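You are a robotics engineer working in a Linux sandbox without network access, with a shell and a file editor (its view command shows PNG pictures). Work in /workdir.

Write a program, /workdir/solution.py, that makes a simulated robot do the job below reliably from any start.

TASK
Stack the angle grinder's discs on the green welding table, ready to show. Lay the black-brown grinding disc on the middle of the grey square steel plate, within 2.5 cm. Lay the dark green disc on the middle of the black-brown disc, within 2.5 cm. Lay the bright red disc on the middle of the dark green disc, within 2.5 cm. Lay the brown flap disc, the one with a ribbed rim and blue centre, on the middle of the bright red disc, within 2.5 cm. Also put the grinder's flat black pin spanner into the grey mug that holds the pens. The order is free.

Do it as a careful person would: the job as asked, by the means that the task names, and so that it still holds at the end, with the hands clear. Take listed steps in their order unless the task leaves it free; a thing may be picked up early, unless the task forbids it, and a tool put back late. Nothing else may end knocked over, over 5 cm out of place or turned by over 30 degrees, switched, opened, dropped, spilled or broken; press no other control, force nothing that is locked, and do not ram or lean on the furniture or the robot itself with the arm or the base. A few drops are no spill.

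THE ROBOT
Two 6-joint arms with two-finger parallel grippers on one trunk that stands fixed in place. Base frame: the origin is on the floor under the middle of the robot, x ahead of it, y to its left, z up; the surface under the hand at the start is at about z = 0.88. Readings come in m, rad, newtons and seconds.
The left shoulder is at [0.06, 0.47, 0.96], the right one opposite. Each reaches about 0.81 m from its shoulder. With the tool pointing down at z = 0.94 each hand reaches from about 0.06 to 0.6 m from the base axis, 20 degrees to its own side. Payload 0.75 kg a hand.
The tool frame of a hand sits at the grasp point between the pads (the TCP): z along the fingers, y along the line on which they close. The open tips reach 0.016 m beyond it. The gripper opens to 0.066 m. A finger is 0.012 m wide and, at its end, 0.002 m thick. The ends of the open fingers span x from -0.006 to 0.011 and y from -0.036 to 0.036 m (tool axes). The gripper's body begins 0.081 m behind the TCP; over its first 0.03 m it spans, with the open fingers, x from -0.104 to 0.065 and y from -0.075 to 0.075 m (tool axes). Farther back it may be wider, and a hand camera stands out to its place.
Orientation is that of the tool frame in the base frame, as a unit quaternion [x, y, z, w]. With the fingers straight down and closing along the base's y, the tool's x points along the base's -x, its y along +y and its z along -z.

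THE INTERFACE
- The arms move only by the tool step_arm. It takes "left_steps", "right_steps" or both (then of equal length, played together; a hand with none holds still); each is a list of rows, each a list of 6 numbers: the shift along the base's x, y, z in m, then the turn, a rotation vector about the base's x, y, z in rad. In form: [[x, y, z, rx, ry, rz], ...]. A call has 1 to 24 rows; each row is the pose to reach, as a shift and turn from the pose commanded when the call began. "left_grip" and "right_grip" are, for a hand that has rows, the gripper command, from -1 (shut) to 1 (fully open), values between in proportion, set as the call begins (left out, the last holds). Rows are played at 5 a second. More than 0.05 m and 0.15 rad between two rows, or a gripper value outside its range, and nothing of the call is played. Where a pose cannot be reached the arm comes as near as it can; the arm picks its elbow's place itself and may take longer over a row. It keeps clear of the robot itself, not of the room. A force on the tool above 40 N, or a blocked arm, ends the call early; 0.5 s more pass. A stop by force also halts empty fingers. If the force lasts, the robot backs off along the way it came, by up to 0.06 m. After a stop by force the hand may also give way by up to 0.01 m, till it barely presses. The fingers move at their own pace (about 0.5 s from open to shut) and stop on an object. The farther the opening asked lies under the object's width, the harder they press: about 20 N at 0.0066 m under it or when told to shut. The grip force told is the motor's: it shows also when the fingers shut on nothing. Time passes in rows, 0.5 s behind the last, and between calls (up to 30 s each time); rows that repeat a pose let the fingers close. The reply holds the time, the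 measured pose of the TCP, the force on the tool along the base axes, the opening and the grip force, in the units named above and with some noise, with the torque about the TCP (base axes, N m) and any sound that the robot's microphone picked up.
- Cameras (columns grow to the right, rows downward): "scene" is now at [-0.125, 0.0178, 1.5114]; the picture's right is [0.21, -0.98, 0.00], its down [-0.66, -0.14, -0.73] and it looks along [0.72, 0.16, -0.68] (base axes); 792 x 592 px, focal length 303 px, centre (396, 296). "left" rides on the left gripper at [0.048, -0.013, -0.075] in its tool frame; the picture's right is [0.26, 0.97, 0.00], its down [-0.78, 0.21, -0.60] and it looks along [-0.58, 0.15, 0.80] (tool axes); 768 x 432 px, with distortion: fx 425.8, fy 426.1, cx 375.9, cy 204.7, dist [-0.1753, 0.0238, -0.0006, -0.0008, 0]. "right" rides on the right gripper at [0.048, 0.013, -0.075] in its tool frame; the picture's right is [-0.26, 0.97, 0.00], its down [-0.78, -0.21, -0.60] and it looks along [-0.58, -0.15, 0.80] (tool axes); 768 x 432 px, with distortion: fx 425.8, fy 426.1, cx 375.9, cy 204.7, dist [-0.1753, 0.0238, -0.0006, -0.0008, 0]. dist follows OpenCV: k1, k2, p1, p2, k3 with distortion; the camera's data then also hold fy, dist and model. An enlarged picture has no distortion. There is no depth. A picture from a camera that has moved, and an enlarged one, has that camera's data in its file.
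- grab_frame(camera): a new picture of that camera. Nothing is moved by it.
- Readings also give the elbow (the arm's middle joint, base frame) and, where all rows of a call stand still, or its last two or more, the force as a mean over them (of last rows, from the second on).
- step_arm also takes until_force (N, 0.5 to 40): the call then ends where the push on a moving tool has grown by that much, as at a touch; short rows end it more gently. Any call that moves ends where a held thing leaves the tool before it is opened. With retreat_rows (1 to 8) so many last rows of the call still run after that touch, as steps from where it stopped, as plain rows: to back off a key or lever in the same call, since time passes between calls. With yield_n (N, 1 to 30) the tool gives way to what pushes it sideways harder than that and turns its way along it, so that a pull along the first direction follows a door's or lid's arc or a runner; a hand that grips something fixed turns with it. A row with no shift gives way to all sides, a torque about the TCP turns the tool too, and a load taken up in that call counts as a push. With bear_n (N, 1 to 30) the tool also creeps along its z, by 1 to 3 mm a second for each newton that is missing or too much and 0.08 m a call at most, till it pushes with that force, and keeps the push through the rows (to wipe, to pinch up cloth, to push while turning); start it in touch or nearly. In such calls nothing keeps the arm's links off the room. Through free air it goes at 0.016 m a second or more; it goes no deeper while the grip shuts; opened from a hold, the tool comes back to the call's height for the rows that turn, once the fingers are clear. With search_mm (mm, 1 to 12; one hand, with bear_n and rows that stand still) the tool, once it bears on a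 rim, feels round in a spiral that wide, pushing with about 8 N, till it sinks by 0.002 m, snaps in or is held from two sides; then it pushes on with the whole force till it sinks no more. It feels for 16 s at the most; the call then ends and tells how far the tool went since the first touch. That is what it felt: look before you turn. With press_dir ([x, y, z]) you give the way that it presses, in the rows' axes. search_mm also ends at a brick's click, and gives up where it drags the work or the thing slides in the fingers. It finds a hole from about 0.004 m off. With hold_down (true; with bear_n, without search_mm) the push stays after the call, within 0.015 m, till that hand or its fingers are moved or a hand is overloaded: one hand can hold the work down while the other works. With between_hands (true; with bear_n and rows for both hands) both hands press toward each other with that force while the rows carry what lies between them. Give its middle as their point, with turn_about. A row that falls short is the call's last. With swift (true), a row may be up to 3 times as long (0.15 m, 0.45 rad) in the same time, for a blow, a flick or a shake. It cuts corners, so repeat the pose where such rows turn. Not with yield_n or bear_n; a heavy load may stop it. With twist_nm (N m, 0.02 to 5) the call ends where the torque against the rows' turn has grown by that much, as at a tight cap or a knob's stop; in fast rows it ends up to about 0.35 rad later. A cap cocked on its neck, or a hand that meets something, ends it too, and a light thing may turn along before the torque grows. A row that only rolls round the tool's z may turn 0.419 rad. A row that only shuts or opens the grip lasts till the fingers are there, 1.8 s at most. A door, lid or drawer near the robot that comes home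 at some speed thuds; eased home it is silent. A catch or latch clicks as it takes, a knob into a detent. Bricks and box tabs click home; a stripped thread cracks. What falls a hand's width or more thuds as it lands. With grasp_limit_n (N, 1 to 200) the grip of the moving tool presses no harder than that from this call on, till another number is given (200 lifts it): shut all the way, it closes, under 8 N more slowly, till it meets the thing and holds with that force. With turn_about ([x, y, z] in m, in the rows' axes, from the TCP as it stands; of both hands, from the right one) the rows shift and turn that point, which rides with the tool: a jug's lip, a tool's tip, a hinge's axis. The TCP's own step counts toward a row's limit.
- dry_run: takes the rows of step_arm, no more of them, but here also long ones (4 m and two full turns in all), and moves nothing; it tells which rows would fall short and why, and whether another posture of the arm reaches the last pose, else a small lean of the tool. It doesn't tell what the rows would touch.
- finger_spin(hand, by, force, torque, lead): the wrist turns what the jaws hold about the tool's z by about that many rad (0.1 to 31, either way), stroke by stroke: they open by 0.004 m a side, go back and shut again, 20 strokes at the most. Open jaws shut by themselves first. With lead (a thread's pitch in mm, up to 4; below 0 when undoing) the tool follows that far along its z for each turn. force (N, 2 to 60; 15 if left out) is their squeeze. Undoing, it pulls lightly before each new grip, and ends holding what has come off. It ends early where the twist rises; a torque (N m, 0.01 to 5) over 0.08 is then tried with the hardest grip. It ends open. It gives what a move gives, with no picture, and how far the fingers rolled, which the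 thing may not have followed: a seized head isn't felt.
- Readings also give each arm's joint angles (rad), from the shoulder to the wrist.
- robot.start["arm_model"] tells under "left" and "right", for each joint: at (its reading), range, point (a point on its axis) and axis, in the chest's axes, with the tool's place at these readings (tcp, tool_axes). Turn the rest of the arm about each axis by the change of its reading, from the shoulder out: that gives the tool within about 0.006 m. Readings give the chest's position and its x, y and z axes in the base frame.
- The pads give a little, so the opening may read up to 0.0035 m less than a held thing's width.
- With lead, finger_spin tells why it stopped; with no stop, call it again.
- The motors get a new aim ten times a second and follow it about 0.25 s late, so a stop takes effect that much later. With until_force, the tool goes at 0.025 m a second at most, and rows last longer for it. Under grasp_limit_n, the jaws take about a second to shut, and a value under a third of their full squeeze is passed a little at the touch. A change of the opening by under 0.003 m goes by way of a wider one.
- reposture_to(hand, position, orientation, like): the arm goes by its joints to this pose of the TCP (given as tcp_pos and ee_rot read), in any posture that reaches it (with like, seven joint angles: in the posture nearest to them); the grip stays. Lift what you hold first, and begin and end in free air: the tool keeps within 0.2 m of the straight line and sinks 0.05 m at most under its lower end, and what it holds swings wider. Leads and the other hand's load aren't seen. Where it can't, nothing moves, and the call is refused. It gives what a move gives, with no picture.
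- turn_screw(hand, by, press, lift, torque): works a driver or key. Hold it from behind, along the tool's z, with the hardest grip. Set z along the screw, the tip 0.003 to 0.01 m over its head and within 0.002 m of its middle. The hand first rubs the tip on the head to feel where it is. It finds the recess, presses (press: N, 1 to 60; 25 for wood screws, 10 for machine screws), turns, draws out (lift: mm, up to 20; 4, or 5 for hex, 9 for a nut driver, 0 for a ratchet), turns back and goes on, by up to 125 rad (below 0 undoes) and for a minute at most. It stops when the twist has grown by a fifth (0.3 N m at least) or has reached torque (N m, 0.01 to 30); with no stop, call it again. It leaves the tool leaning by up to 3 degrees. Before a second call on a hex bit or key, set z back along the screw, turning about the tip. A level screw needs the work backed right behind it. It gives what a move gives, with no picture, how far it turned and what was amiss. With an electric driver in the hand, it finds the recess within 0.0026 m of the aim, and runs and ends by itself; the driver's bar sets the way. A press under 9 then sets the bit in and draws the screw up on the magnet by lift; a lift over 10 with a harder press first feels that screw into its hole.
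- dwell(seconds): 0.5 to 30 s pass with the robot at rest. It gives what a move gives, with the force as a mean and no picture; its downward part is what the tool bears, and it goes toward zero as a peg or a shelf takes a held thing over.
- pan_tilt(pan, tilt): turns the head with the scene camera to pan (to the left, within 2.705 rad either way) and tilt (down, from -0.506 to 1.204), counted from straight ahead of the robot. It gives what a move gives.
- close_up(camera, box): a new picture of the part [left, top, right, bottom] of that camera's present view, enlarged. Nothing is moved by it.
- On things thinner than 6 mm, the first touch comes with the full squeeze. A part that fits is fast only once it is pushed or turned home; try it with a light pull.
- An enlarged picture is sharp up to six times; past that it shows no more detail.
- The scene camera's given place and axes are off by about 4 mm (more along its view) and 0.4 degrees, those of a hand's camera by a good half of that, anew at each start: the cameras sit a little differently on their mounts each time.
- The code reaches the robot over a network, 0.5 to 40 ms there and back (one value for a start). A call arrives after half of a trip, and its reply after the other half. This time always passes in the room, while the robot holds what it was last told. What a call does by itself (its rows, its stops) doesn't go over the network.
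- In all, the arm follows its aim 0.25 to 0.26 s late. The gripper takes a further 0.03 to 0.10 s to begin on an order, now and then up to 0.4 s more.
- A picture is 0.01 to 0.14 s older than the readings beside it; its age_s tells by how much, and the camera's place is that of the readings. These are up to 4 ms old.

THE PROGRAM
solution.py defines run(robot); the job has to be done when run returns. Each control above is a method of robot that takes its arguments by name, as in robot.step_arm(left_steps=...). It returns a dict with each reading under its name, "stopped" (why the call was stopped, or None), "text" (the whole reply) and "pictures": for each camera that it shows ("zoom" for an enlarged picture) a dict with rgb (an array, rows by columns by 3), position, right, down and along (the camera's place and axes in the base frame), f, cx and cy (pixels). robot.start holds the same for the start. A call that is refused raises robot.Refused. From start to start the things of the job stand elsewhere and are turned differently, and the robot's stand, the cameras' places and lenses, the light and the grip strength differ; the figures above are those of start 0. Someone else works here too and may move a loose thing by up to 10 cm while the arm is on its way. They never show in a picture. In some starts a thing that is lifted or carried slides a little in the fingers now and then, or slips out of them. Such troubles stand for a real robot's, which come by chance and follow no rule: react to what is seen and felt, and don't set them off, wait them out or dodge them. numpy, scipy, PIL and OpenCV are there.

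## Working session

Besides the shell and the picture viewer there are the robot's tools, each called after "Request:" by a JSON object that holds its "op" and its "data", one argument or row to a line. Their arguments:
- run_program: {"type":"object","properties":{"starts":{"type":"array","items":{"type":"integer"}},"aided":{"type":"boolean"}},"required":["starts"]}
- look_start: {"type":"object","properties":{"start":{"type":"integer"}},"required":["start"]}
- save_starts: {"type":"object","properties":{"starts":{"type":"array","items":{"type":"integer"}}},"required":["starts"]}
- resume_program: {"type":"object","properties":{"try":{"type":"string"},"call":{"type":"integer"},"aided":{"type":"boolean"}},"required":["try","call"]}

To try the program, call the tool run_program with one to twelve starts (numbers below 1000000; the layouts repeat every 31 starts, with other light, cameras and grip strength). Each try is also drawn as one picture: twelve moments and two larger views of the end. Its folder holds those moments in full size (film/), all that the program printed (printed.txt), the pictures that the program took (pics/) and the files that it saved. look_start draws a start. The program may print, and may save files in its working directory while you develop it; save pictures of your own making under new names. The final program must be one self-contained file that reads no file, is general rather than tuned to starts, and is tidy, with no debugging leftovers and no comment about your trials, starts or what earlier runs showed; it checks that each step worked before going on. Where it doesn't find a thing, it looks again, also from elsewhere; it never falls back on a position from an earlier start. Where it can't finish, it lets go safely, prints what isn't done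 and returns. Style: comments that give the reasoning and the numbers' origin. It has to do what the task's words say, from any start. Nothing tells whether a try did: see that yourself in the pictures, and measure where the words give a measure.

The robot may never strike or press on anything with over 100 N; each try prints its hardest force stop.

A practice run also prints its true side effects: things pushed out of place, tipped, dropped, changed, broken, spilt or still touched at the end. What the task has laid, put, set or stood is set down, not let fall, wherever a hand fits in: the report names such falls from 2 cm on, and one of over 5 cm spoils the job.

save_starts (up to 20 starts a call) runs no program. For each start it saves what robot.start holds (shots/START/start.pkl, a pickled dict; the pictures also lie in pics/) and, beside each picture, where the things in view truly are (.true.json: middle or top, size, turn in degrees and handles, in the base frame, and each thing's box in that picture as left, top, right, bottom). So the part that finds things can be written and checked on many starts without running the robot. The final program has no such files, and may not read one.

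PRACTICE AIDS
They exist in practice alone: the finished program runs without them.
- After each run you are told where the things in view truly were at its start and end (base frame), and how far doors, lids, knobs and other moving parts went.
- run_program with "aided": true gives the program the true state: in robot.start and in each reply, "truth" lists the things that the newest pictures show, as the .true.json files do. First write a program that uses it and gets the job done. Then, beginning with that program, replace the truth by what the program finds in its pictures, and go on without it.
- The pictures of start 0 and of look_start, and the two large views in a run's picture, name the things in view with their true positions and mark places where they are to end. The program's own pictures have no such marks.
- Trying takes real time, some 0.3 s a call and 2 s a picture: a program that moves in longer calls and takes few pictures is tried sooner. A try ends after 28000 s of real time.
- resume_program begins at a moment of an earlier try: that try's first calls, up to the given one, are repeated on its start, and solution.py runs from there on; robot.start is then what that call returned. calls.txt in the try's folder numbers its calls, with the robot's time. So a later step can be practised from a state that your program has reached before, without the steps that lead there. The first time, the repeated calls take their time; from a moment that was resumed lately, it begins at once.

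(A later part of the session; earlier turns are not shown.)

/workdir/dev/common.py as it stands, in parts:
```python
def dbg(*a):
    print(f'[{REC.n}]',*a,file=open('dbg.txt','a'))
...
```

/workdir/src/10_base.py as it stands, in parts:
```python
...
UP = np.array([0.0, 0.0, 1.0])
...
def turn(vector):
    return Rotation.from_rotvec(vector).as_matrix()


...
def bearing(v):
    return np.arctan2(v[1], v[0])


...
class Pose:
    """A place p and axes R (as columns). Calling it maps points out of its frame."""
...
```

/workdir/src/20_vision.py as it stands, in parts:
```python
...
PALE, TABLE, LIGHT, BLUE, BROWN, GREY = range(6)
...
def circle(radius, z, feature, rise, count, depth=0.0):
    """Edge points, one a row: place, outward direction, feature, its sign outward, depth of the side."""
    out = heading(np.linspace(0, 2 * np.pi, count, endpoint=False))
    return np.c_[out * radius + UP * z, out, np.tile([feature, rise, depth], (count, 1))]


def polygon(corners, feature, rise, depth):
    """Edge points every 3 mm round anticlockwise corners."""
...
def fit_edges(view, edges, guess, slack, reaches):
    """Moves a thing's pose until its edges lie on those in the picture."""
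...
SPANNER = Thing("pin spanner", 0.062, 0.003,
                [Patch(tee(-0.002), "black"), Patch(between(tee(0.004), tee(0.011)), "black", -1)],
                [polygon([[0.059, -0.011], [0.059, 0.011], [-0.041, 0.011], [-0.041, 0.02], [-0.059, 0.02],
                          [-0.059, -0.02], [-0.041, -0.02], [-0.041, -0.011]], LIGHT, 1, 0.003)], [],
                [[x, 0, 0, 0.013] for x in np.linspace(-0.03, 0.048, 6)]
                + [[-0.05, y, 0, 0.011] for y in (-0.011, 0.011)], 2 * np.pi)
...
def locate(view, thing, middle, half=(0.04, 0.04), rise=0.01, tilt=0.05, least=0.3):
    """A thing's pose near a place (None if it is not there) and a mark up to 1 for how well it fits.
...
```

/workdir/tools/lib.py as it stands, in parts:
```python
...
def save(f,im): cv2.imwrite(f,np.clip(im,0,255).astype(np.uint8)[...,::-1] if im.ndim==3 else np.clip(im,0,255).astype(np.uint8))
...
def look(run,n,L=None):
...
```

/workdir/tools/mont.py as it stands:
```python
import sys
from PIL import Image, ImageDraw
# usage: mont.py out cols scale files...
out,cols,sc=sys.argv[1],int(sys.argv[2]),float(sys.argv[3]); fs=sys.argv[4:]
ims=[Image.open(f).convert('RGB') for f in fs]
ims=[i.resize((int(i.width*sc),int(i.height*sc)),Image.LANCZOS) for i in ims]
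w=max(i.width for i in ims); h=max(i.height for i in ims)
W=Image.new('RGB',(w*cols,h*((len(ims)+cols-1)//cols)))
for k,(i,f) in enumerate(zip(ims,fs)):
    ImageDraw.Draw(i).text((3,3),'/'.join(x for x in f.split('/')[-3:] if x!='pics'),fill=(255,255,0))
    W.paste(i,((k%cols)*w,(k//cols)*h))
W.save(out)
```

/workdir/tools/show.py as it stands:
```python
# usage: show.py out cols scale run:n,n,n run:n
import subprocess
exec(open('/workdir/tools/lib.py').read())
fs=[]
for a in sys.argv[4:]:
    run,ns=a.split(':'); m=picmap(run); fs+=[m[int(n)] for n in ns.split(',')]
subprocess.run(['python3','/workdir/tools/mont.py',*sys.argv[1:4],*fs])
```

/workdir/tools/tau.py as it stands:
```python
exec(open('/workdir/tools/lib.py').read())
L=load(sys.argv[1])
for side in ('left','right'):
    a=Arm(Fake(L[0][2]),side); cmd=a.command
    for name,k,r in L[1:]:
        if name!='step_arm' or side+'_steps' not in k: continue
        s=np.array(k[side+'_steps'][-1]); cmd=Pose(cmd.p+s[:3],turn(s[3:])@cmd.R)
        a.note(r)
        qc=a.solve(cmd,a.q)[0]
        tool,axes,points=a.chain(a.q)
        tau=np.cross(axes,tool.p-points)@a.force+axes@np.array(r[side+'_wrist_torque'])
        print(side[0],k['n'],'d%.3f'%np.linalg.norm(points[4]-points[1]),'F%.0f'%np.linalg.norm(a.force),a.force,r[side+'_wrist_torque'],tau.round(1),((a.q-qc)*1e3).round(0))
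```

```bash
cd /workdir; python3 tools/tau.py 019_start0 | cut -c1-170 | head -32; for s in 4 31 35; do python3 tools/tau.py 019_start$s | awk '{printf "%s%s:%s ",$1,substr($3,4),substr($4,2)}'; echo; done
```

```text
l 3 d0.423 F7 [-6.1 -3.4 -2.5] [-0.06, 0.42, 0.03] [ 0.4 -0.1  2.1  0.3  1.8  0. ] [ -2.  -6.  26.   6. -11.   0.]
l 5 d0.452 F14 [-9.3 10.7 -0.5] [0.28, 0.24, -0.28] [ 1.4 -0.1  3.9 -0.5  2.9 -0.1] [-4.  8. 12. 11.  9. -8.]
l 6 d0.511 F19 [-12.3  14.3  -4.4] [-0.29, -0.21, 0.27] [ 1.2  1.2  5.2 -0.6  3.1  0.1] [ -3.  11.  12.  15.   3. -24.]
l 7 d0.598 F31 [-20.5  22.6  -6.7] [-0.38, -0.15, 0.13] [2.8 2.5 5.2 0.1 5.5 0. ] [ -5.   5.  23.  18.  -4. -21.]
l 8 d0.552 F27 [ 18.6 -19.5   3.4] [0.35, 0.22, -0.22] [-2.7 -0.4 -5.5  0.2 -4.5 -0. ] [ -3.  50.   2.  14.   7. -21.]
l 9 d0.530 F24 [ 15.7 -17.9   2.1] [0.38, 0.22, -0.21] [-1.8  0.3 -4.9  0.3 -3.8 -0. ] [ -6.  48.   2.  12.   8. -12.]
l 10 d0.510 F21 [ 14.2 -15.8   2. ] [0.31, 0.23, -0.24] [-1.7  0.3 -4.7  0.4 -3.3 -0. ] [ -4.  49.   0.  12.   8. -12.]
l 11 d0.597 F32 [-20.4  23.   -7.6] [-0.35, -0.19, 0.14] [ 2.5  3.1  5.7 -0.1  5.6 -0. ] [ -3.   2.  32.  13. -11. -21.]
l 12 d0.551 F28 [ 18.9 -20.2   3.9] [0.34, 0.21, -0.21] [-2.6 -0.6 -5.8  0.3 -4.7 -0. ] [ -4.  47.   9.  13.  -1. -20.]
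l 13 d0.530 F24 [ 16.2 -17.    2.2] [0.33, 0.26, -0.22] [-2.3  0.3 -4.8  0.2 -3.8  0. ] [ -4.  49.  -1.   8.  14. -11.]
l 14 d0.511 F22 [ 15.7 -15.6   2.7] [0.33, 0.21, -0.23] [-2.5 -0.  -5.1  0.2 -3.6 -0. ] [ -6.  47.  -2.   9.  14. -15.]
l 15 d0.598 F30 [-19.6  21.6  -7. ] [-0.35, -0.19, 0.11] [ 2.6  2.7  5.2  0.   5.3 -0. ] [ -3.  11.  11.  11.   2. -13.]
l 16 d0.598 F31 [-19.9  22.1  -7.4] [-0.38, -0.17, 0.13] [ 2.6  3.   5.4 -0.   5.4 -0. ] [ -3.  12.   9.  11.   3. -12.]
l 17 d0.554 F27 [ 17.8 -19.8   2.4] [0.39, 0.19, -0.19] [-2.2  0.3 -5.   0.2 -4.3 -0. ] [ -4.  53.  -0.  11.   8. -15.]
l 18 d0.529 F23 [ 15.7 -17.    2. ] [0.32, 0.25, -0.21] [-2.1  0.4 -4.7  0.3 -3.7  0. ] [ -3.  44.   8.  12.   3. -19.]
l 19 d0.539 F21 [-13.9  15.3  -4.9] [-0.37, -0.2, 0.15] [ 1.8  1.4  5.2 -0.4  3.5 -0. ] [ -3.   7.  17.  17.  -2. -24.]
l 20 d0.573 F27 [-17.6  19.   -6. ] [-0.33, -0.21, 0.19] [ 2.4  2.1  5.7 -0.3  4.6  0. ] [ -3.  10.  10.   6.   2. -12.]
l 21 d0.598 F32 [-20.5  23.7  -6.5] [-0.33, -0.16, 0.13] [ 2.3  2.4  5.3 -0.   5.6 -0. ] [ -2.   4.  24.   8.  -7. -16.]
l 22 d0.555 F28 [ 17.6 -21.    3.4] [0.36, 0.25, -0.21] [-1.7 -0.3 -5.5  0.4 -4.5  0. ] [ -3.  57. -10.  10.  13.  -9.]
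l 23 d0.530 F24 [ 16.3 -18.    1.8] [0.32, 0.24, -0.23] [-2.   0.5 -4.9  0.3 -3.9 -0. ] [ -3.  47.   3.  14.   7. -16.]
l 24 d0.540 F21 [-13.   16.1  -5.3] [-0.35, -0.24, 0.2] [ 1.   1.7  5.4 -0.7  3.5 -0. ] [ -4.   8.  16.  14.  -2. -18.]
l 25 d0.551 F23 [-15.4  16.5  -4.6] [-0.29, -0.22, 0.22] [ 2.1  1.3  5.3 -0.4  3.9  0. ] [ -3.   5.  18.  10.  -1. -14.]
l 26 d0.563 F24 [-16.1  17.2  -5.3] [-0.31, -0.22, 0.19] [ 2.2  1.7  5.4 -0.3  4.1  0. ] [ -3.  10.  11.  12.   1. -13.]
l 27 d0.573 F26 [-16.8  19.6  -5.4] [-0.35, -0.19, 0.16] [ 1.8  1.8  5.5 -0.4  4.5  0. ] [ -3.   7.  19.  10.  -5. -12.]
l 28 d0.584 F30 [-18.7  22.2  -6.4] [-0.33, -0.21, 0.17] [ 1.9  2.3  5.8 -0.4  5.1 -0. ] [ -3.   5.  22.  10.  -4. -12.]
l 29 d0.596 F32 [-20.5  23.1  -8. ] [-0.37, -0.22, 0.14] [ 2.5  3.3  5.9 -0.2  5.6 -0. ] [-3. 10. 14.  8. -1. -8.]
l 30 d0.598 F31 [-20.1  22.3  -7.3] [-0.34, -0.2, 0.13] [ 2.6  3.   5.4 -0.   5.4 -0. ] [ -2.   5.  23.   8.  -6. -10.]
l 31 d0.554 F27 [ 18.7 -19.8   3.3] [0.38, 0.19, -0.22] [-2.7 -0.4 -5.5  0.1 -4.5 -0. ] [ -3.  52.   4.   8.   2. -13.]
l 32 d0.529 F24 [ 16.5 -17.9   1.7] [0.32, 0.22, -0.25] [-2.1  0.5 -4.9  0.2 -3.9 -0. ] [-3. 44.  9.  7. -1. -9.]
l 33 d0.428 F11 [-5.7 -2.9 -9.5] [0.06, -0.48, 0.01] [0.3 0.7 3.2 0.3 0.8 0. ] [ 1.  4. 12. 12. -5.  2.]
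r 4 d0.425 F7 [0.  1.1 7. ] [0.19, 0.42, -0.08] [ 0.2 -1.2 -1.6  0.3  0.5  0.1] [ -8. -12.   3.  12.   5.  -5.]
r 34 d0.451 F14 [ -9.2 -11.   -1.1] [-0.3, 0.22, 0.26] [ 1.3  0.3  4.2 -0.6  2.9 -0.1] [ -8.   8.  18.  21.   6. -23.]
l426:14 l447:15 l509:20 l598:33 l555:28 l531:25 l512:23 l599:33 l554:29 l529:26 l510:23 l597:33 l597:32 l551:29 l531:21 l539:22 l571:28 l599:33 l554:29 l530:25 l540:23 l551:24 l562:25 l574:28 l585:32 l596:10 l597:32 l553:27 l529:24 l427:11 r424:4 r450:15 r511:22 r597:35 r553:30 r530:26 r511:22 r596:36 r552:29 r530:26 r511:23 r596:35 r596:35 r551:29 r530:26 r540:20 r573:30 r597:36 r553:29 r529:26 r538:24 r549:25 r560:28 r571:28 r583:34 r595:36 r598:35 r554:29 r532:26 r428:14 
l425:10 l449:13 l510:19 l599:31 l555:28 l533:22 l512:21 l599:32 l554:27 l531:23 l512:22 l597:32 l597:30 l553:26 l528:24 l539:22 l571:26 l598:31 l555:27 l530:24 l541:20 l552:22 l562:24 l574:27 l586:31 l595:32 l597:31 l551:27 l530:24 l425:8 r426:7 r449:14 r510:20 r600:5 r556:30 r530:24 r510:24 r598:27 r555:29 r530:25 r510:23 r597:33 r597:33 r553:29 r529:26 r540:23 r573:28 r598:34 r552:29 r529:26 r539:23 r550:25 r561:26 r572:29 r583:32 r596:27 r599:33 r555:30 r531:25 r422:10 
l423:15 l449:14 l510:19 l598:33 l553:29 l529:25 l510:23 l599:33 l555:30 l530:20 l510:23 l598:33 l597:12 l553:29 l531:25 l541:15 l572:28 l597:33 l552:28 l529:25 l540:22 l551:24 l562:26 l573:29 l584:31 l596:34 l598:32 l553:27 l529:25 l426:11 r426:8 r451:16 r509:22 r597:36 r553:29 r530:25 r510:23 r598:33 r555:29 r531:26 r510:24 r597:35 r597:35 r553:28 r532:26 r541:23 r574:31 r598:36 r555:29 r532:24 r539:22 r550:25 r562:28 r573:30 r584:33 r595:35 r599:25 r555:30 r530:26 r428:14 
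```

```bash
cd /workdir; grep -nE "in hand|rim|slot|  in |spanner|TROUBLE" runs/012_start0/dbg.txt | cut -c1-170 | head -60;
```

```text
32:[41] TROUBLE a move was stopped: stopped in row 2 (left hand): the held thing left the tool; the commanded pose is now the measured one
99:[125] TROUBLE the flap disc is not between the hands
125:[155] TROUBLE the flap disc is not between the hands
151:[185] TROUBLE the flap disc is not between the hands
176:[214] TROUBLE the flap disc is not between the hands
219:[263] STEP pin spanner 1
221:[266]   rim hidden 0.007958701389094143
222:[266]   slot 25.024954573104207 (0.011846319759877606, 0.27968821978319075, array([-0.0228, -0.0076, -0.    ])) 88
223:[269]   see right pin spanner (0.75, 0.63) [19.2  0.3 -4.3] [-0.1  0. ]
224:[272]   see right pin spanner (0.54, 0.91) [ 9.4 -2.  -2.4] [-0.3  0.4]
228:[277]   touch pin spanner lean 0.79 1.7
229:[278]   hold pin spanner 0.0391 [-1.6  0.1  1. ]
230:[281]   hold pin spanner 0.0391 [ 2.2  3.8 -4.4]
231:[282]   in hand [0.93, 0.94, 0.94, 0.94, 0.0, 0.27] [ 2.8 -1.  -0.9] [ 0.2 -0.4  0.4]
232:[285]   hold pin spanner 0.0391 [-15.   -7.6 -11.7]
233:[286]   in hand [0.85, 0.86, 0.5, 0.86, 0.85, 0.6] [ 0.8  0.  -0.2] [-0.   0.4  0.1]
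234:[287]   rim 0.89 [-0.8  0.1 -1.3]
235:[288]   hold pin spanner 0.0391 [13.1  8.2  5.3]
236:[289]   in hand [0.62, 0.62, 0.46, 0.74, 0.0, 0.33] [ 2.2 -0.3  0.4] [0.2 1.2 0.1]
237:[290]   rim 0.77 [ 0.2 -0.1 -0.7]
238:[293]   in 0.012 [0.6 0.7 0.6] [1.4 2.4 7. ]
239:[294]   in 0.045 [ 0.6  0.9 -1.1] [13.3  7.8  2.4]
240:[295]   in 0.07 [-0.4  0.4  0.3] [9.6 4.4 4. ]
241:[296]   in 0.087 [-0.4  0.4  2.1] [2.4 1.8 7.2]
243:[302]   rim hidden 0.03316125578789226
250:[307] STEP pin spanner 2
252:[310]   rim hidden 0.03316125578789226
253:[310]   slot 25.031968408071204 (0.011301596257515076, 0.5939698996555357, array([-0.0213, -0.0096,  0.    ])) 90
254:[312]  carry pin spanner left cost 0.9 [0.36  0.12  0.883] leans 0.10 0.10 reach 0.476
255:[314]   see left pin spanner (0.33, 0.34)
256:[314] TROUBLE the pin spanner is not where it was
263:[318] STEP pin spanner 3
265:[321]   rim hidden 0.03316125578789226
266:[321]   slot 25.02817098159561 (0.011336427631154364, 0.27974435670145487, array([-0.024 , -0.0069, -0.    ])) 93
267:[323]  carry pin spanner left cost 1.7 [0.32  0.04  0.883] leans 0.19 0.19 reach 0.504
268:[325]   see left pin spanner (0.33, 0.6) [-26.5  14.7  65. ] [-0.1  1. ]
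269:[325] TROUBLE the pin spanner is not where it was
276:[329] STEP pin spanner 4
278:[332]   rim hidden 0.03316125578789226
279:[332]   slot 25.023351999988876 (0.011336427631154364, 0.2796602496058243, array([-0.024 , -0.0069, -0.    ])) 90
280:[334]  carry pin spanner left cost 1.8 [0.32  0.04  0.883] leans 0.10 0.10 reach 0.514
281:[336]   see left pin spanner (0.37, 0.61) [-22.6  31.7  58.6] [0.1 1.3]
282:[336] TROUBLE the pin spanner is not where it was
289:[340] STEP pin spanner 5
291:[343]   rim hidden 0.038467056713955027
292:[343]   slot 25.04863859420466 (0.011336427631154364, 0.28010158393150547, array([-0.024 , -0.0069, -0.    ])) 87
293:[345]  carry pin spanner left cost 1.7 [0.36  0.12  0.883] leans 0.19 0.19 reach 0.469
294:[347]   see left pin spanner (0.37, 0.63) [-25.9  28.2  64.3] [-0.   0.4]
295:[347] TROUBLE the pin spanner is not where it was
302:[351] STEP pin spanner 6
304:[354]   rim hidden 0.03316125578789226
305:[354]   slot 25.042848997933227 (0.011301596257515076, 0.5941598017731871, array([-0.0213, -0.0096,  0.    ])) 91
306:[356]  carry pin spanner left cost 1.5 [0.36  0.12  0.883] leans 0.10 0.10 reach 0.476
307:[358]   see left pin spanner (0.37, 0.55) [-18.    5.6  49.8] [0.1 0.7]
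308:[362]   see left pin spanner (0.34, 0.43) [-27.1  10.9 -28.2] [ 0.  -0.1]
313:[368]   touch pin spanner lean 0.10 -5.0
314:[369]   hold pin spanner 0.0 [-3.5  7.4 -0.3]
315:[369] TROUBLE the pin spanner is not between the fingers
```

```bash
cd /workdir; grep -nE "in hand|rim|slot|  in |spanner|TROUBLE" runs/012_start16/dbg.txt | cut -c1-170 | head -60;
```

```text
114:[146] TROUBLE the flap disc is not between the hands
122:[155] STEP pin spanner 1
124:[157]   rim hidden 0.0
125:[157]   slot 28.164601353620455 (0.012257372947963877, 0.334485393452839, array([-0.0227, -0.0079, -0.    ])) 93
126:[160]   see right pin spanner (0.88, 1.0) [ 1.8  0.7 -3. ] [-0.9  2.1]
127:[163]   see right pin spanner (0.4, 0.93) [ 4.5 -0.7 -1.9] [ 0. -0.]
130:[167]   touch pin spanner lean 0.79 2.2
131:[168]   hold pin spanner 0.0389 [-2.6 -5.6  2.4]
132:[171]   hold pin spanner 0.0389 [ 3.   3.1 -7. ]
133:[172]   in hand [0.93, 0.93, 0.93, 0.93, 0.84, 0.39] [ 0.6 -0.5  2.6] [-0.4 -0.3  0.1]
134:[177]   hold pin spanner 0.0389 [20.9 13.5  9.8]
135:[178]   in hand [0.66, 0.58, 0.51, 0.43, 0.4, 0.46] [ 0.2  2.9 -5.9] [-0.2 -0.4 -0.3]
136:[179]   rim 0.83 [-0.3  0.4 -0.9]
137:[180]   hold pin spanner 0.0389 [21.3 11.5  6.5]
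138:[181]   in hand [0.6, 0.62, 0.43, 0.26, 0.84, 0.27] [34.4  0.9 37.9] [-8.3 23.3 -1.5]
139:[182]   rim 0.57 [-0.3 -0.3 -0.7]
140:[182] TROUBLE the right hand cannot reach there
151:[196] STEP pin spanner 2
153:[198]   rim hidden 0.0
154:[198]   slot 28.14496251154019 (0.012257372947963877, 0.3341426309972592, array([-0.0227, -0.0079, -0.    ])) 92
155:[201]   see right pin spanner (0.86, 1.0) [ 1.5  0.6 -3.1] [-0.8  2.3]
156:[204]   see right pin spanner (0.38, 0.95) [ 4.3 -1.1 -1.9] [ 0.2 -0.2]
159:[208]   touch pin spanner lean 0.79 2.3
160:[209]   hold pin spanner 0.0389 [-4.3 -5.9  1.3]
161:[212]   hold pin spanner 0.0389 [ 1.   1.9 -9.4]
162:[213]   in hand [0.94, 0.95, 0.94, 0.94, 0.34, 0.24] [ 6.1 -0.2  8.6] [-0.2  4.  -0.2]
163:[216]   hold pin spanner 0.0389 [-21.1 -11.6 -14.6]
164:[217]   in hand [0.46, 0.7, 0.48, 0.44, 0.77, 0.25] [30.7 -5.2 24.6] [-6.6 19.1  0.7]
165:[218]   rim 0.64 [-0.2  0.6 -1.2]
166:[218] TROUBLE the right hand cannot reach there
177:[232] STEP pin spanner 3
179:[234]   rim hidden 0.0006632251157578452
180:[234]   slot 28.134954060161668 (0.011540610859711439, 0.33396795056767825, array([-0.0223, -0.0088, -0.    ])) 94
181:[237]   see right pin spanner (0.87, 1.0) [ 1.2  0.3 -2.8] [-0.7  2.4]
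182:[240]   see right pin spanner (0.37, 0.17)
183:[240] TROUBLE the pin spanner is not where it was
190:[246] STEP pin spanner 4
192:[248]   rim hidden 0.0
193:[248]   slot 28.120808815423857 (0.012257372947963877, 0.333721069473503, array([-0.0227, -0.0079, -0.    ])) 96
194:[251]   see right pin spanner (0.88, 1.0) [ 1.   0.6 -2.5] [-0.7  2.2]
195:[254]   see right pin spanner (0.36, 0.9) [ 5.7 -2.1 -2.1] [ 0.2 -0.3]
198:[258]   touch pin spanner lean 0.79 2.9
199:[259]   hold pin spanner 0.0389 [ 3.7  5.2 -0.1]
200:[262]   hold pin spanner 0.0389 [ 3.   2.9 -6.8]
201:[263]   in hand [0.94, 0.94, 0.95, 0.95, 0.55, 0.27] [10.2 -0.5 10.4] [-0.2  6.3 -0. ]
202:[266]   hold pin spanner 0.0389 [-22.9 -12.5 -17.1]
203:[267]   in hand [0.55, 0.68, 0.56, 0.8, 0.78, 0.26] [26.   3.  23.5] [-5.7 16.6  1.2]
204:[268]   rim 0.73 [0.1 0.4 1.1]
205:[268] TROUBLE the right hand cannot reach there
216:[282] STEP pin spanner 5
218:[284]   rim hidden 0.0006632251157578452
219:[284]   slot 28.088751645682095 (0.01151736504080091, 0.33316156631263855, array([-0.0224, -0.0088, -0.    ])) 95
220:[287]   see right pin spanner (0.87, 1.0) [ 0.9  0.4 -2.3] [-0.8  1.7]
221:[290]   see right pin spanner (0.36, 0.19)
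222:[290] TROUBLE the pin spanner is not where it was
229:[296] STEP pin spanner 6
231:[298]   rim hidden 0.0
232:[298]   slot 28.061371343957152 (0.011503596611549913, 0.33268368989734887, array([-0.0224, -0.0088, -0.    ])) 96
233:[301]   see right pin spanner (0.89, 1.0) [ 0.4  0.4 -1.3] [-0.6  2. ]
234:[304]   see right pin spanner (0.37, 0.91) [ 5.1 -2.4 -2. ] [ 0.7 -0.4]
```

```bash
cd /workdir; python3 tools/show.py /tmp/m.png 3 0.85 012_start16:160,163,240,172,178,181,213,217,267 012_start0:282,286,289
```

```text
(no output)
```

View /tmp/m.png

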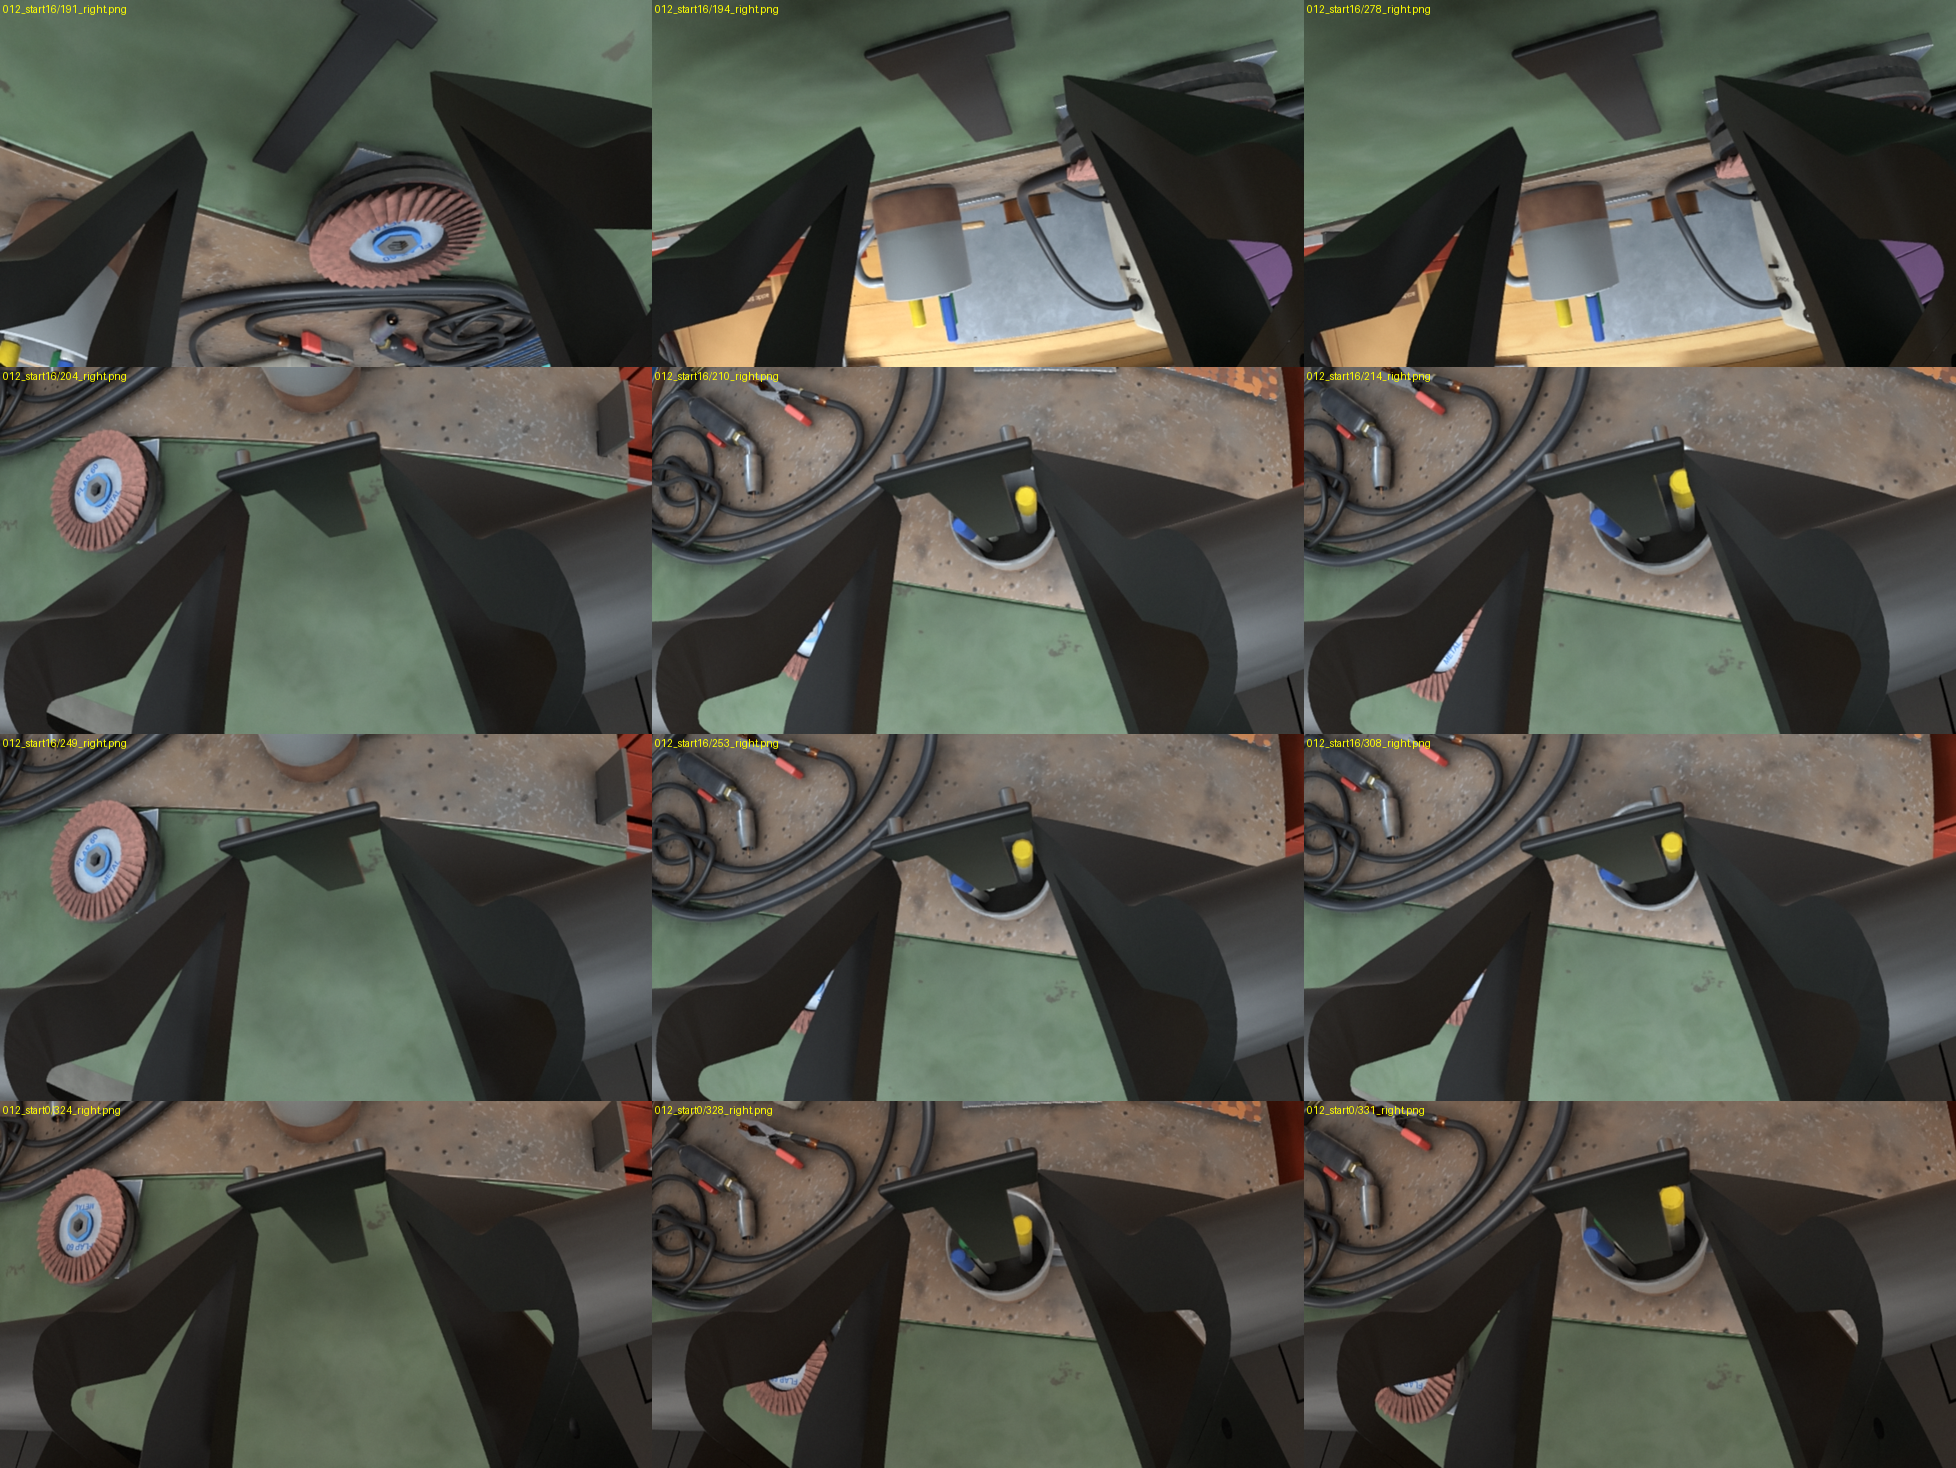

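```bash
cd /workdir; cat > /tmp/t.py <<'E'
exec(open('/workdir/tools/lib.py').read())
ims=[]
def tee_edges(s,e=0):
    return polygon([[0.059-e, -0.011+s], [0.059-e, 0.011-s], [-0.041-e, 0.011-s], [-0.041-e, 0.02-s], [-0.059+e, 0.02-s],[-0.059+e, -0.02+s], [-0.041-e, -0.02+s], [-0.041-e, -0.011+s]], LIGHT, 1, 0.003)
for run,n in (('012_start16',160),('012_start16',163),('012_start16',240),('012_start0',269),('012_start0',272),('012_start16',290)):
    v=look(run,n); out=[]
    g=locate(v,SPANNER,np.array([.383,-.13,.883]),tilt=.02,least=.15)[0] if n in(160,269) else Pose([.386,-.132,.883])
    for s in (0,.0003,.0006):
        p,sh=fit_edges(v,tee_edges(s,s),g,[.02,.02,.01,.02,.02,.2],[.01,.007,.004,.002,.001])
        out.append(f"{(p.p*1e3).round(1)} {np.degrees(p.R[:2,2]).round(1)} {sh:.2f} rms {np.sqrt(np.median(v.dbg[2]**2)):.2f}")
        if s==0:
            im=cv2.resize(v.rgb,None,fx=3,fy=3)*1.5
            for x in v.dbg[0]: cv2.circle(im,tuple(int(a*3+1) for a in x),2,(255,255,0),-1)
            for x in v.dbg[1]: cv2.circle(im,tuple(int(a*3+1) for a in x),1,(255,0,0),-1)
            ims.append(im[:660,690:1590])
    print(run,n,*out,sep=' | ')
save('/tmp/m.png',np.vstack([np.hstack(ims[:2]),np.hstack(ims[3:5])]))
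E
python3 /tmp/t.py
```

```text
012_start16 | 160 | [423.  -81.1 880.1] [-1.   2.9] 1.00 rms 0.21 | [422.3 -82.2 882.3] [0.1 1.7] 1.00 rms 0.25 | [421.7 -83.3 884.5] [1.1 0.8] 1.00 rms 0.21Traceback (most recent call last):
  File "/tmp/t.py", line 10, in <module>
    out.append(f"{(p.p*1e3).round(1)} {np.degrees(p.R[:2,2]).round(1)} {sh:.2f} rms {np.sqrt(np.median(v.dbg[2]**2)):.2f}")
                                                                                                       ^^^^^
AttributeError: 'View' object has no attribute 'dbg'
```

View /tmp/m.png

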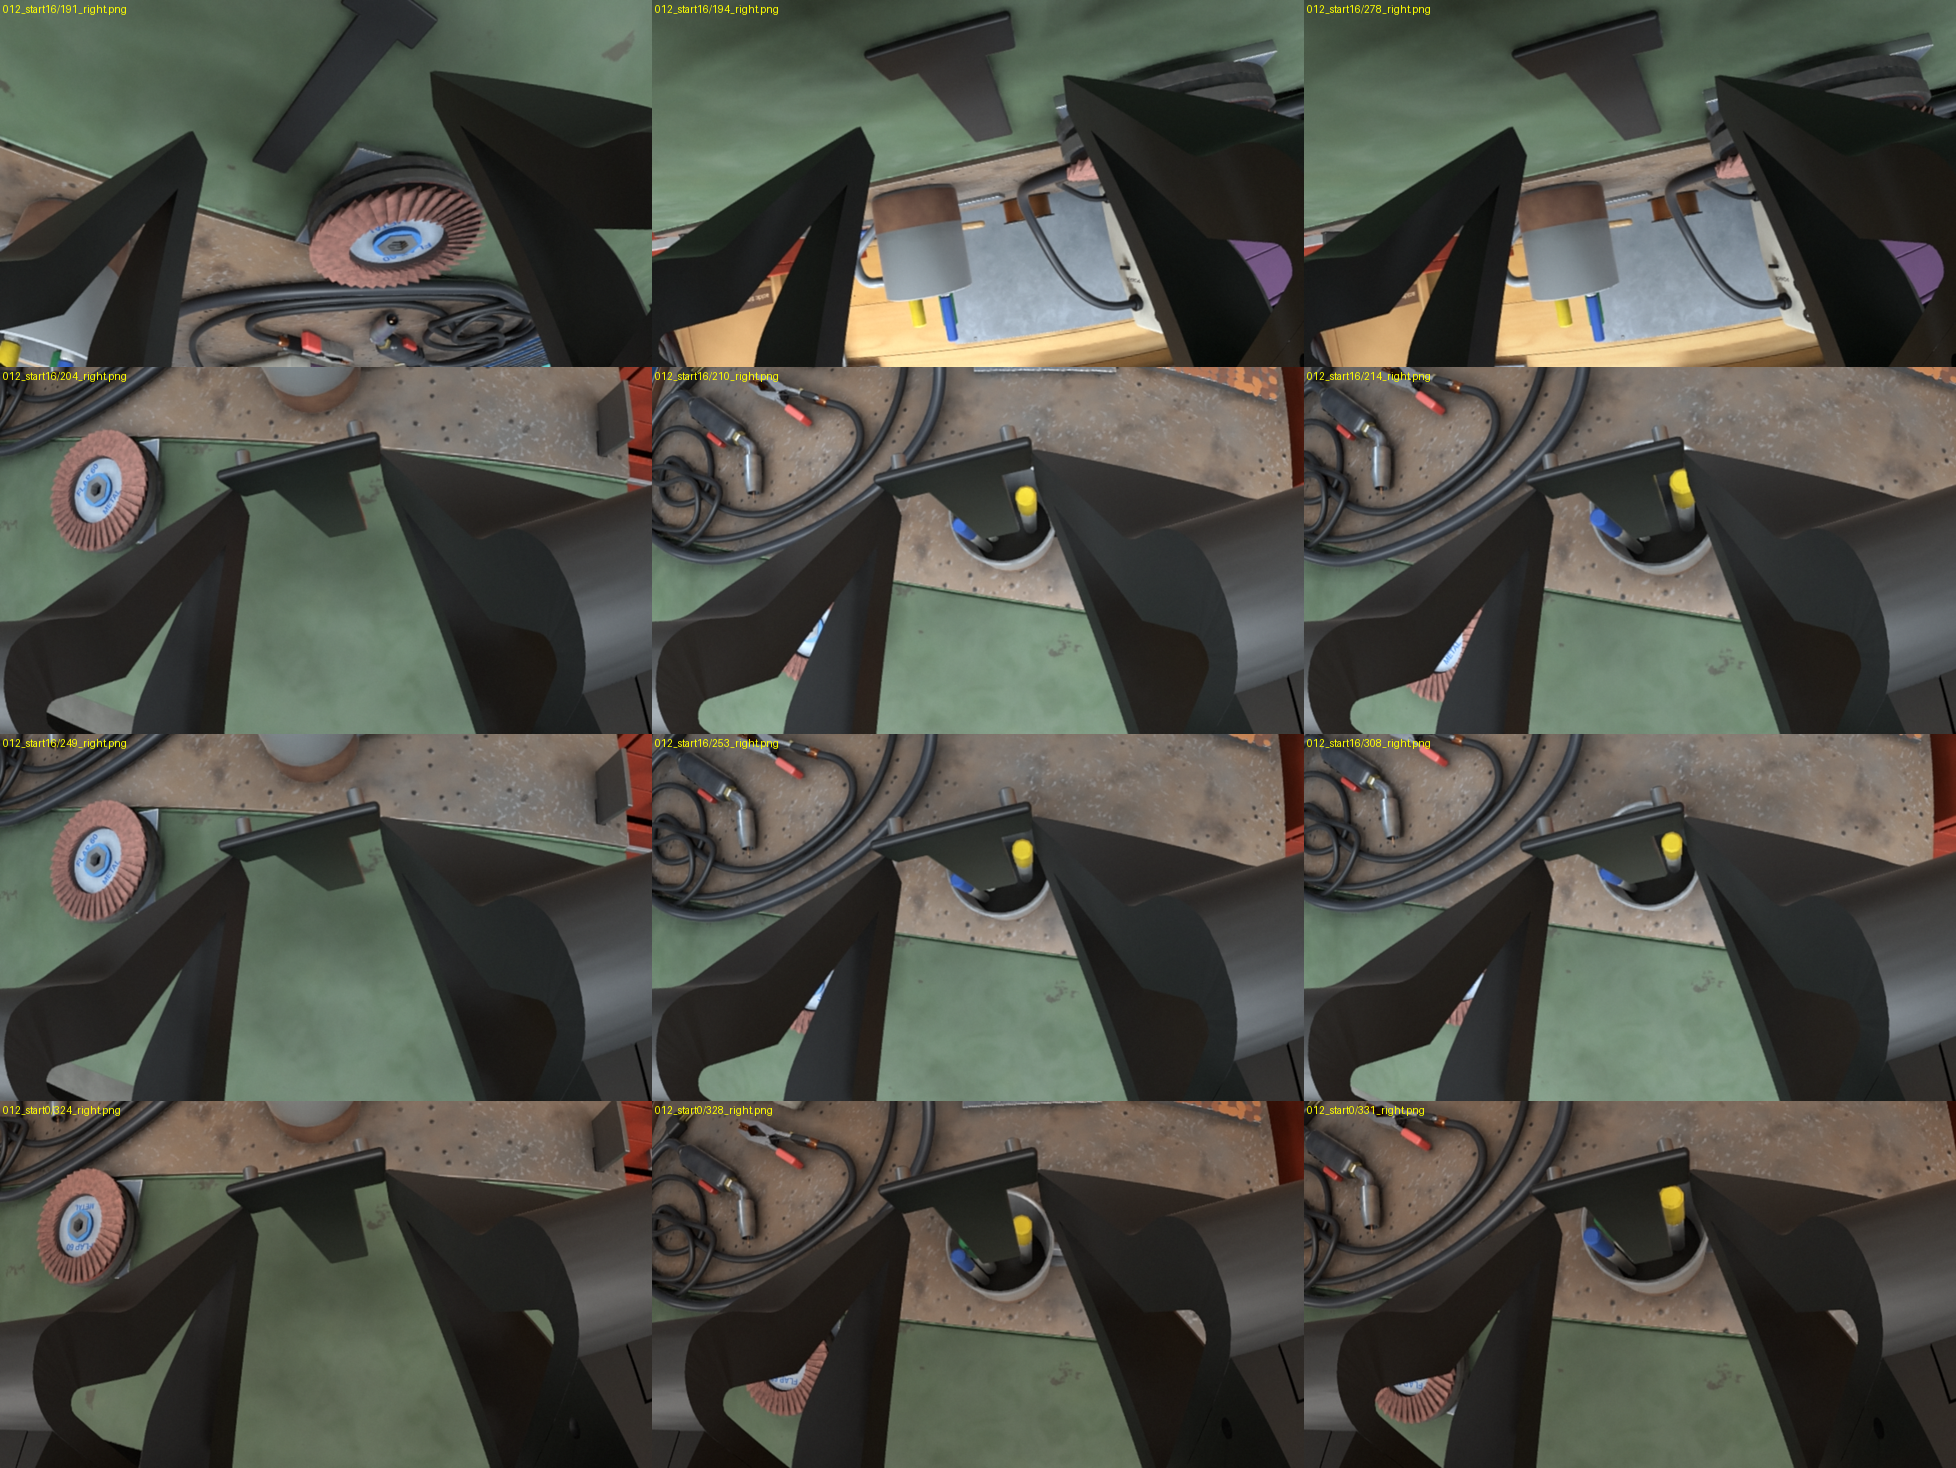

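```bash
cd /workdir; python3 - <<'E'
s=open('/tmp/t.py').read()
s=s.replace("g=locate(v,SPANNER,np.array([.383,-.13,.883]),tilt=.02,least=.15)[0] if n in(160,269) else Pose([.386,-.132,.883])",
"g=locate(look(run,n if n in(160,269) else n-3),SPANNER,np.array([.383,-.13,.883] if run[-1]=='0' else [.42,-.08,.883]),tilt=.02,least=.15)[0]; g=Pose(np.r_[g.p[:2],.882],turn(UP*bearing(g.R[:,0])))")
open('/tmp/t.py','w').write(s)
E
python3 /tmp/t.py; grep places runs/012_start16/dbg.txt | sed -n 8p;  grep places runs/012_start0/dbg.txt | sed -n 8p
```

```text
012_start16 | 160 | [423.  -81.1 880. ] [-0.9  2.2] 1.00 rms 0.24 | [422.5 -82.1 882. ] [-0.   0.9] 1.00 rms 0.22 | [421.8 -83.2 884.3] [1.1 0.1] 1.00 rms 0.23
012_start16 | 163 | [425.7 -82.5 881.1] [-0.  -0.1] 0.93 rms 0.26 | [423.6 -82.2 882.1] [ 0.2 -0.1] 0.93 rms 0.15 | [421.6 -82.  883. ] [ 0.4 -0.2] 0.94 rms 0.32
012_start16 | 240 | [432.3 -83.8 881. ] [ 0.2 -0.2] 0.93 rms 0.26 | [430.1 -83.4 882. ] [ 0.4 -0.2] 0.94 rms 0.13 | [428.  -83.2 882.9] [ 0.6 -0.2] 0.94 rms 0.27
012_start0 | 269 | [ 401.9 -136.5  878.9] [-0.1  0. ] 0.62 rms 0.07 | [ 401.1 -137.6  883.1] [0.2 0. ] 0.62 rms 0.02 | [ 400.4 -138.8  887.8] [0.1 0. ] 0.62 rms 0.05
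012_start0 | 272 | [ 392.1 -138.7  880.5] [-0.3  0.4] 0.91 rms 0.20 | [ 385.5 -138.4  882. ] [-0.8 -0.3] 0.97 rms 0.16 | [ 443.4 -138.   884.3] [-0.4 -0.1] 0.38 rms 0.15
012_start16 | 290 | [433.1 -83.3 881. ] [ 0.6 -0.4] 0.93 rms 0.25 | [431.  -83.1 882. ] [ 0.8 -0.3] 0.93 rms 0.06 | [428.9 -82.8 882.9] [ 0.9 -0.3] 0.93 rms 0.18
[196]   places stee*(479,9,6) blac*(479,10,11) dark*(478,11,16) red *(479,10,22) flap(479,10,33) pin (425,-81,3) pen (605,-177,97)
[194]   places stee*(447,-9,6) blac*(442,-8,11) dark*(445,-9,16) red (442,-9,22) flap(321,105,11) pin (383,-136,3) pen (567,-232,97)
```

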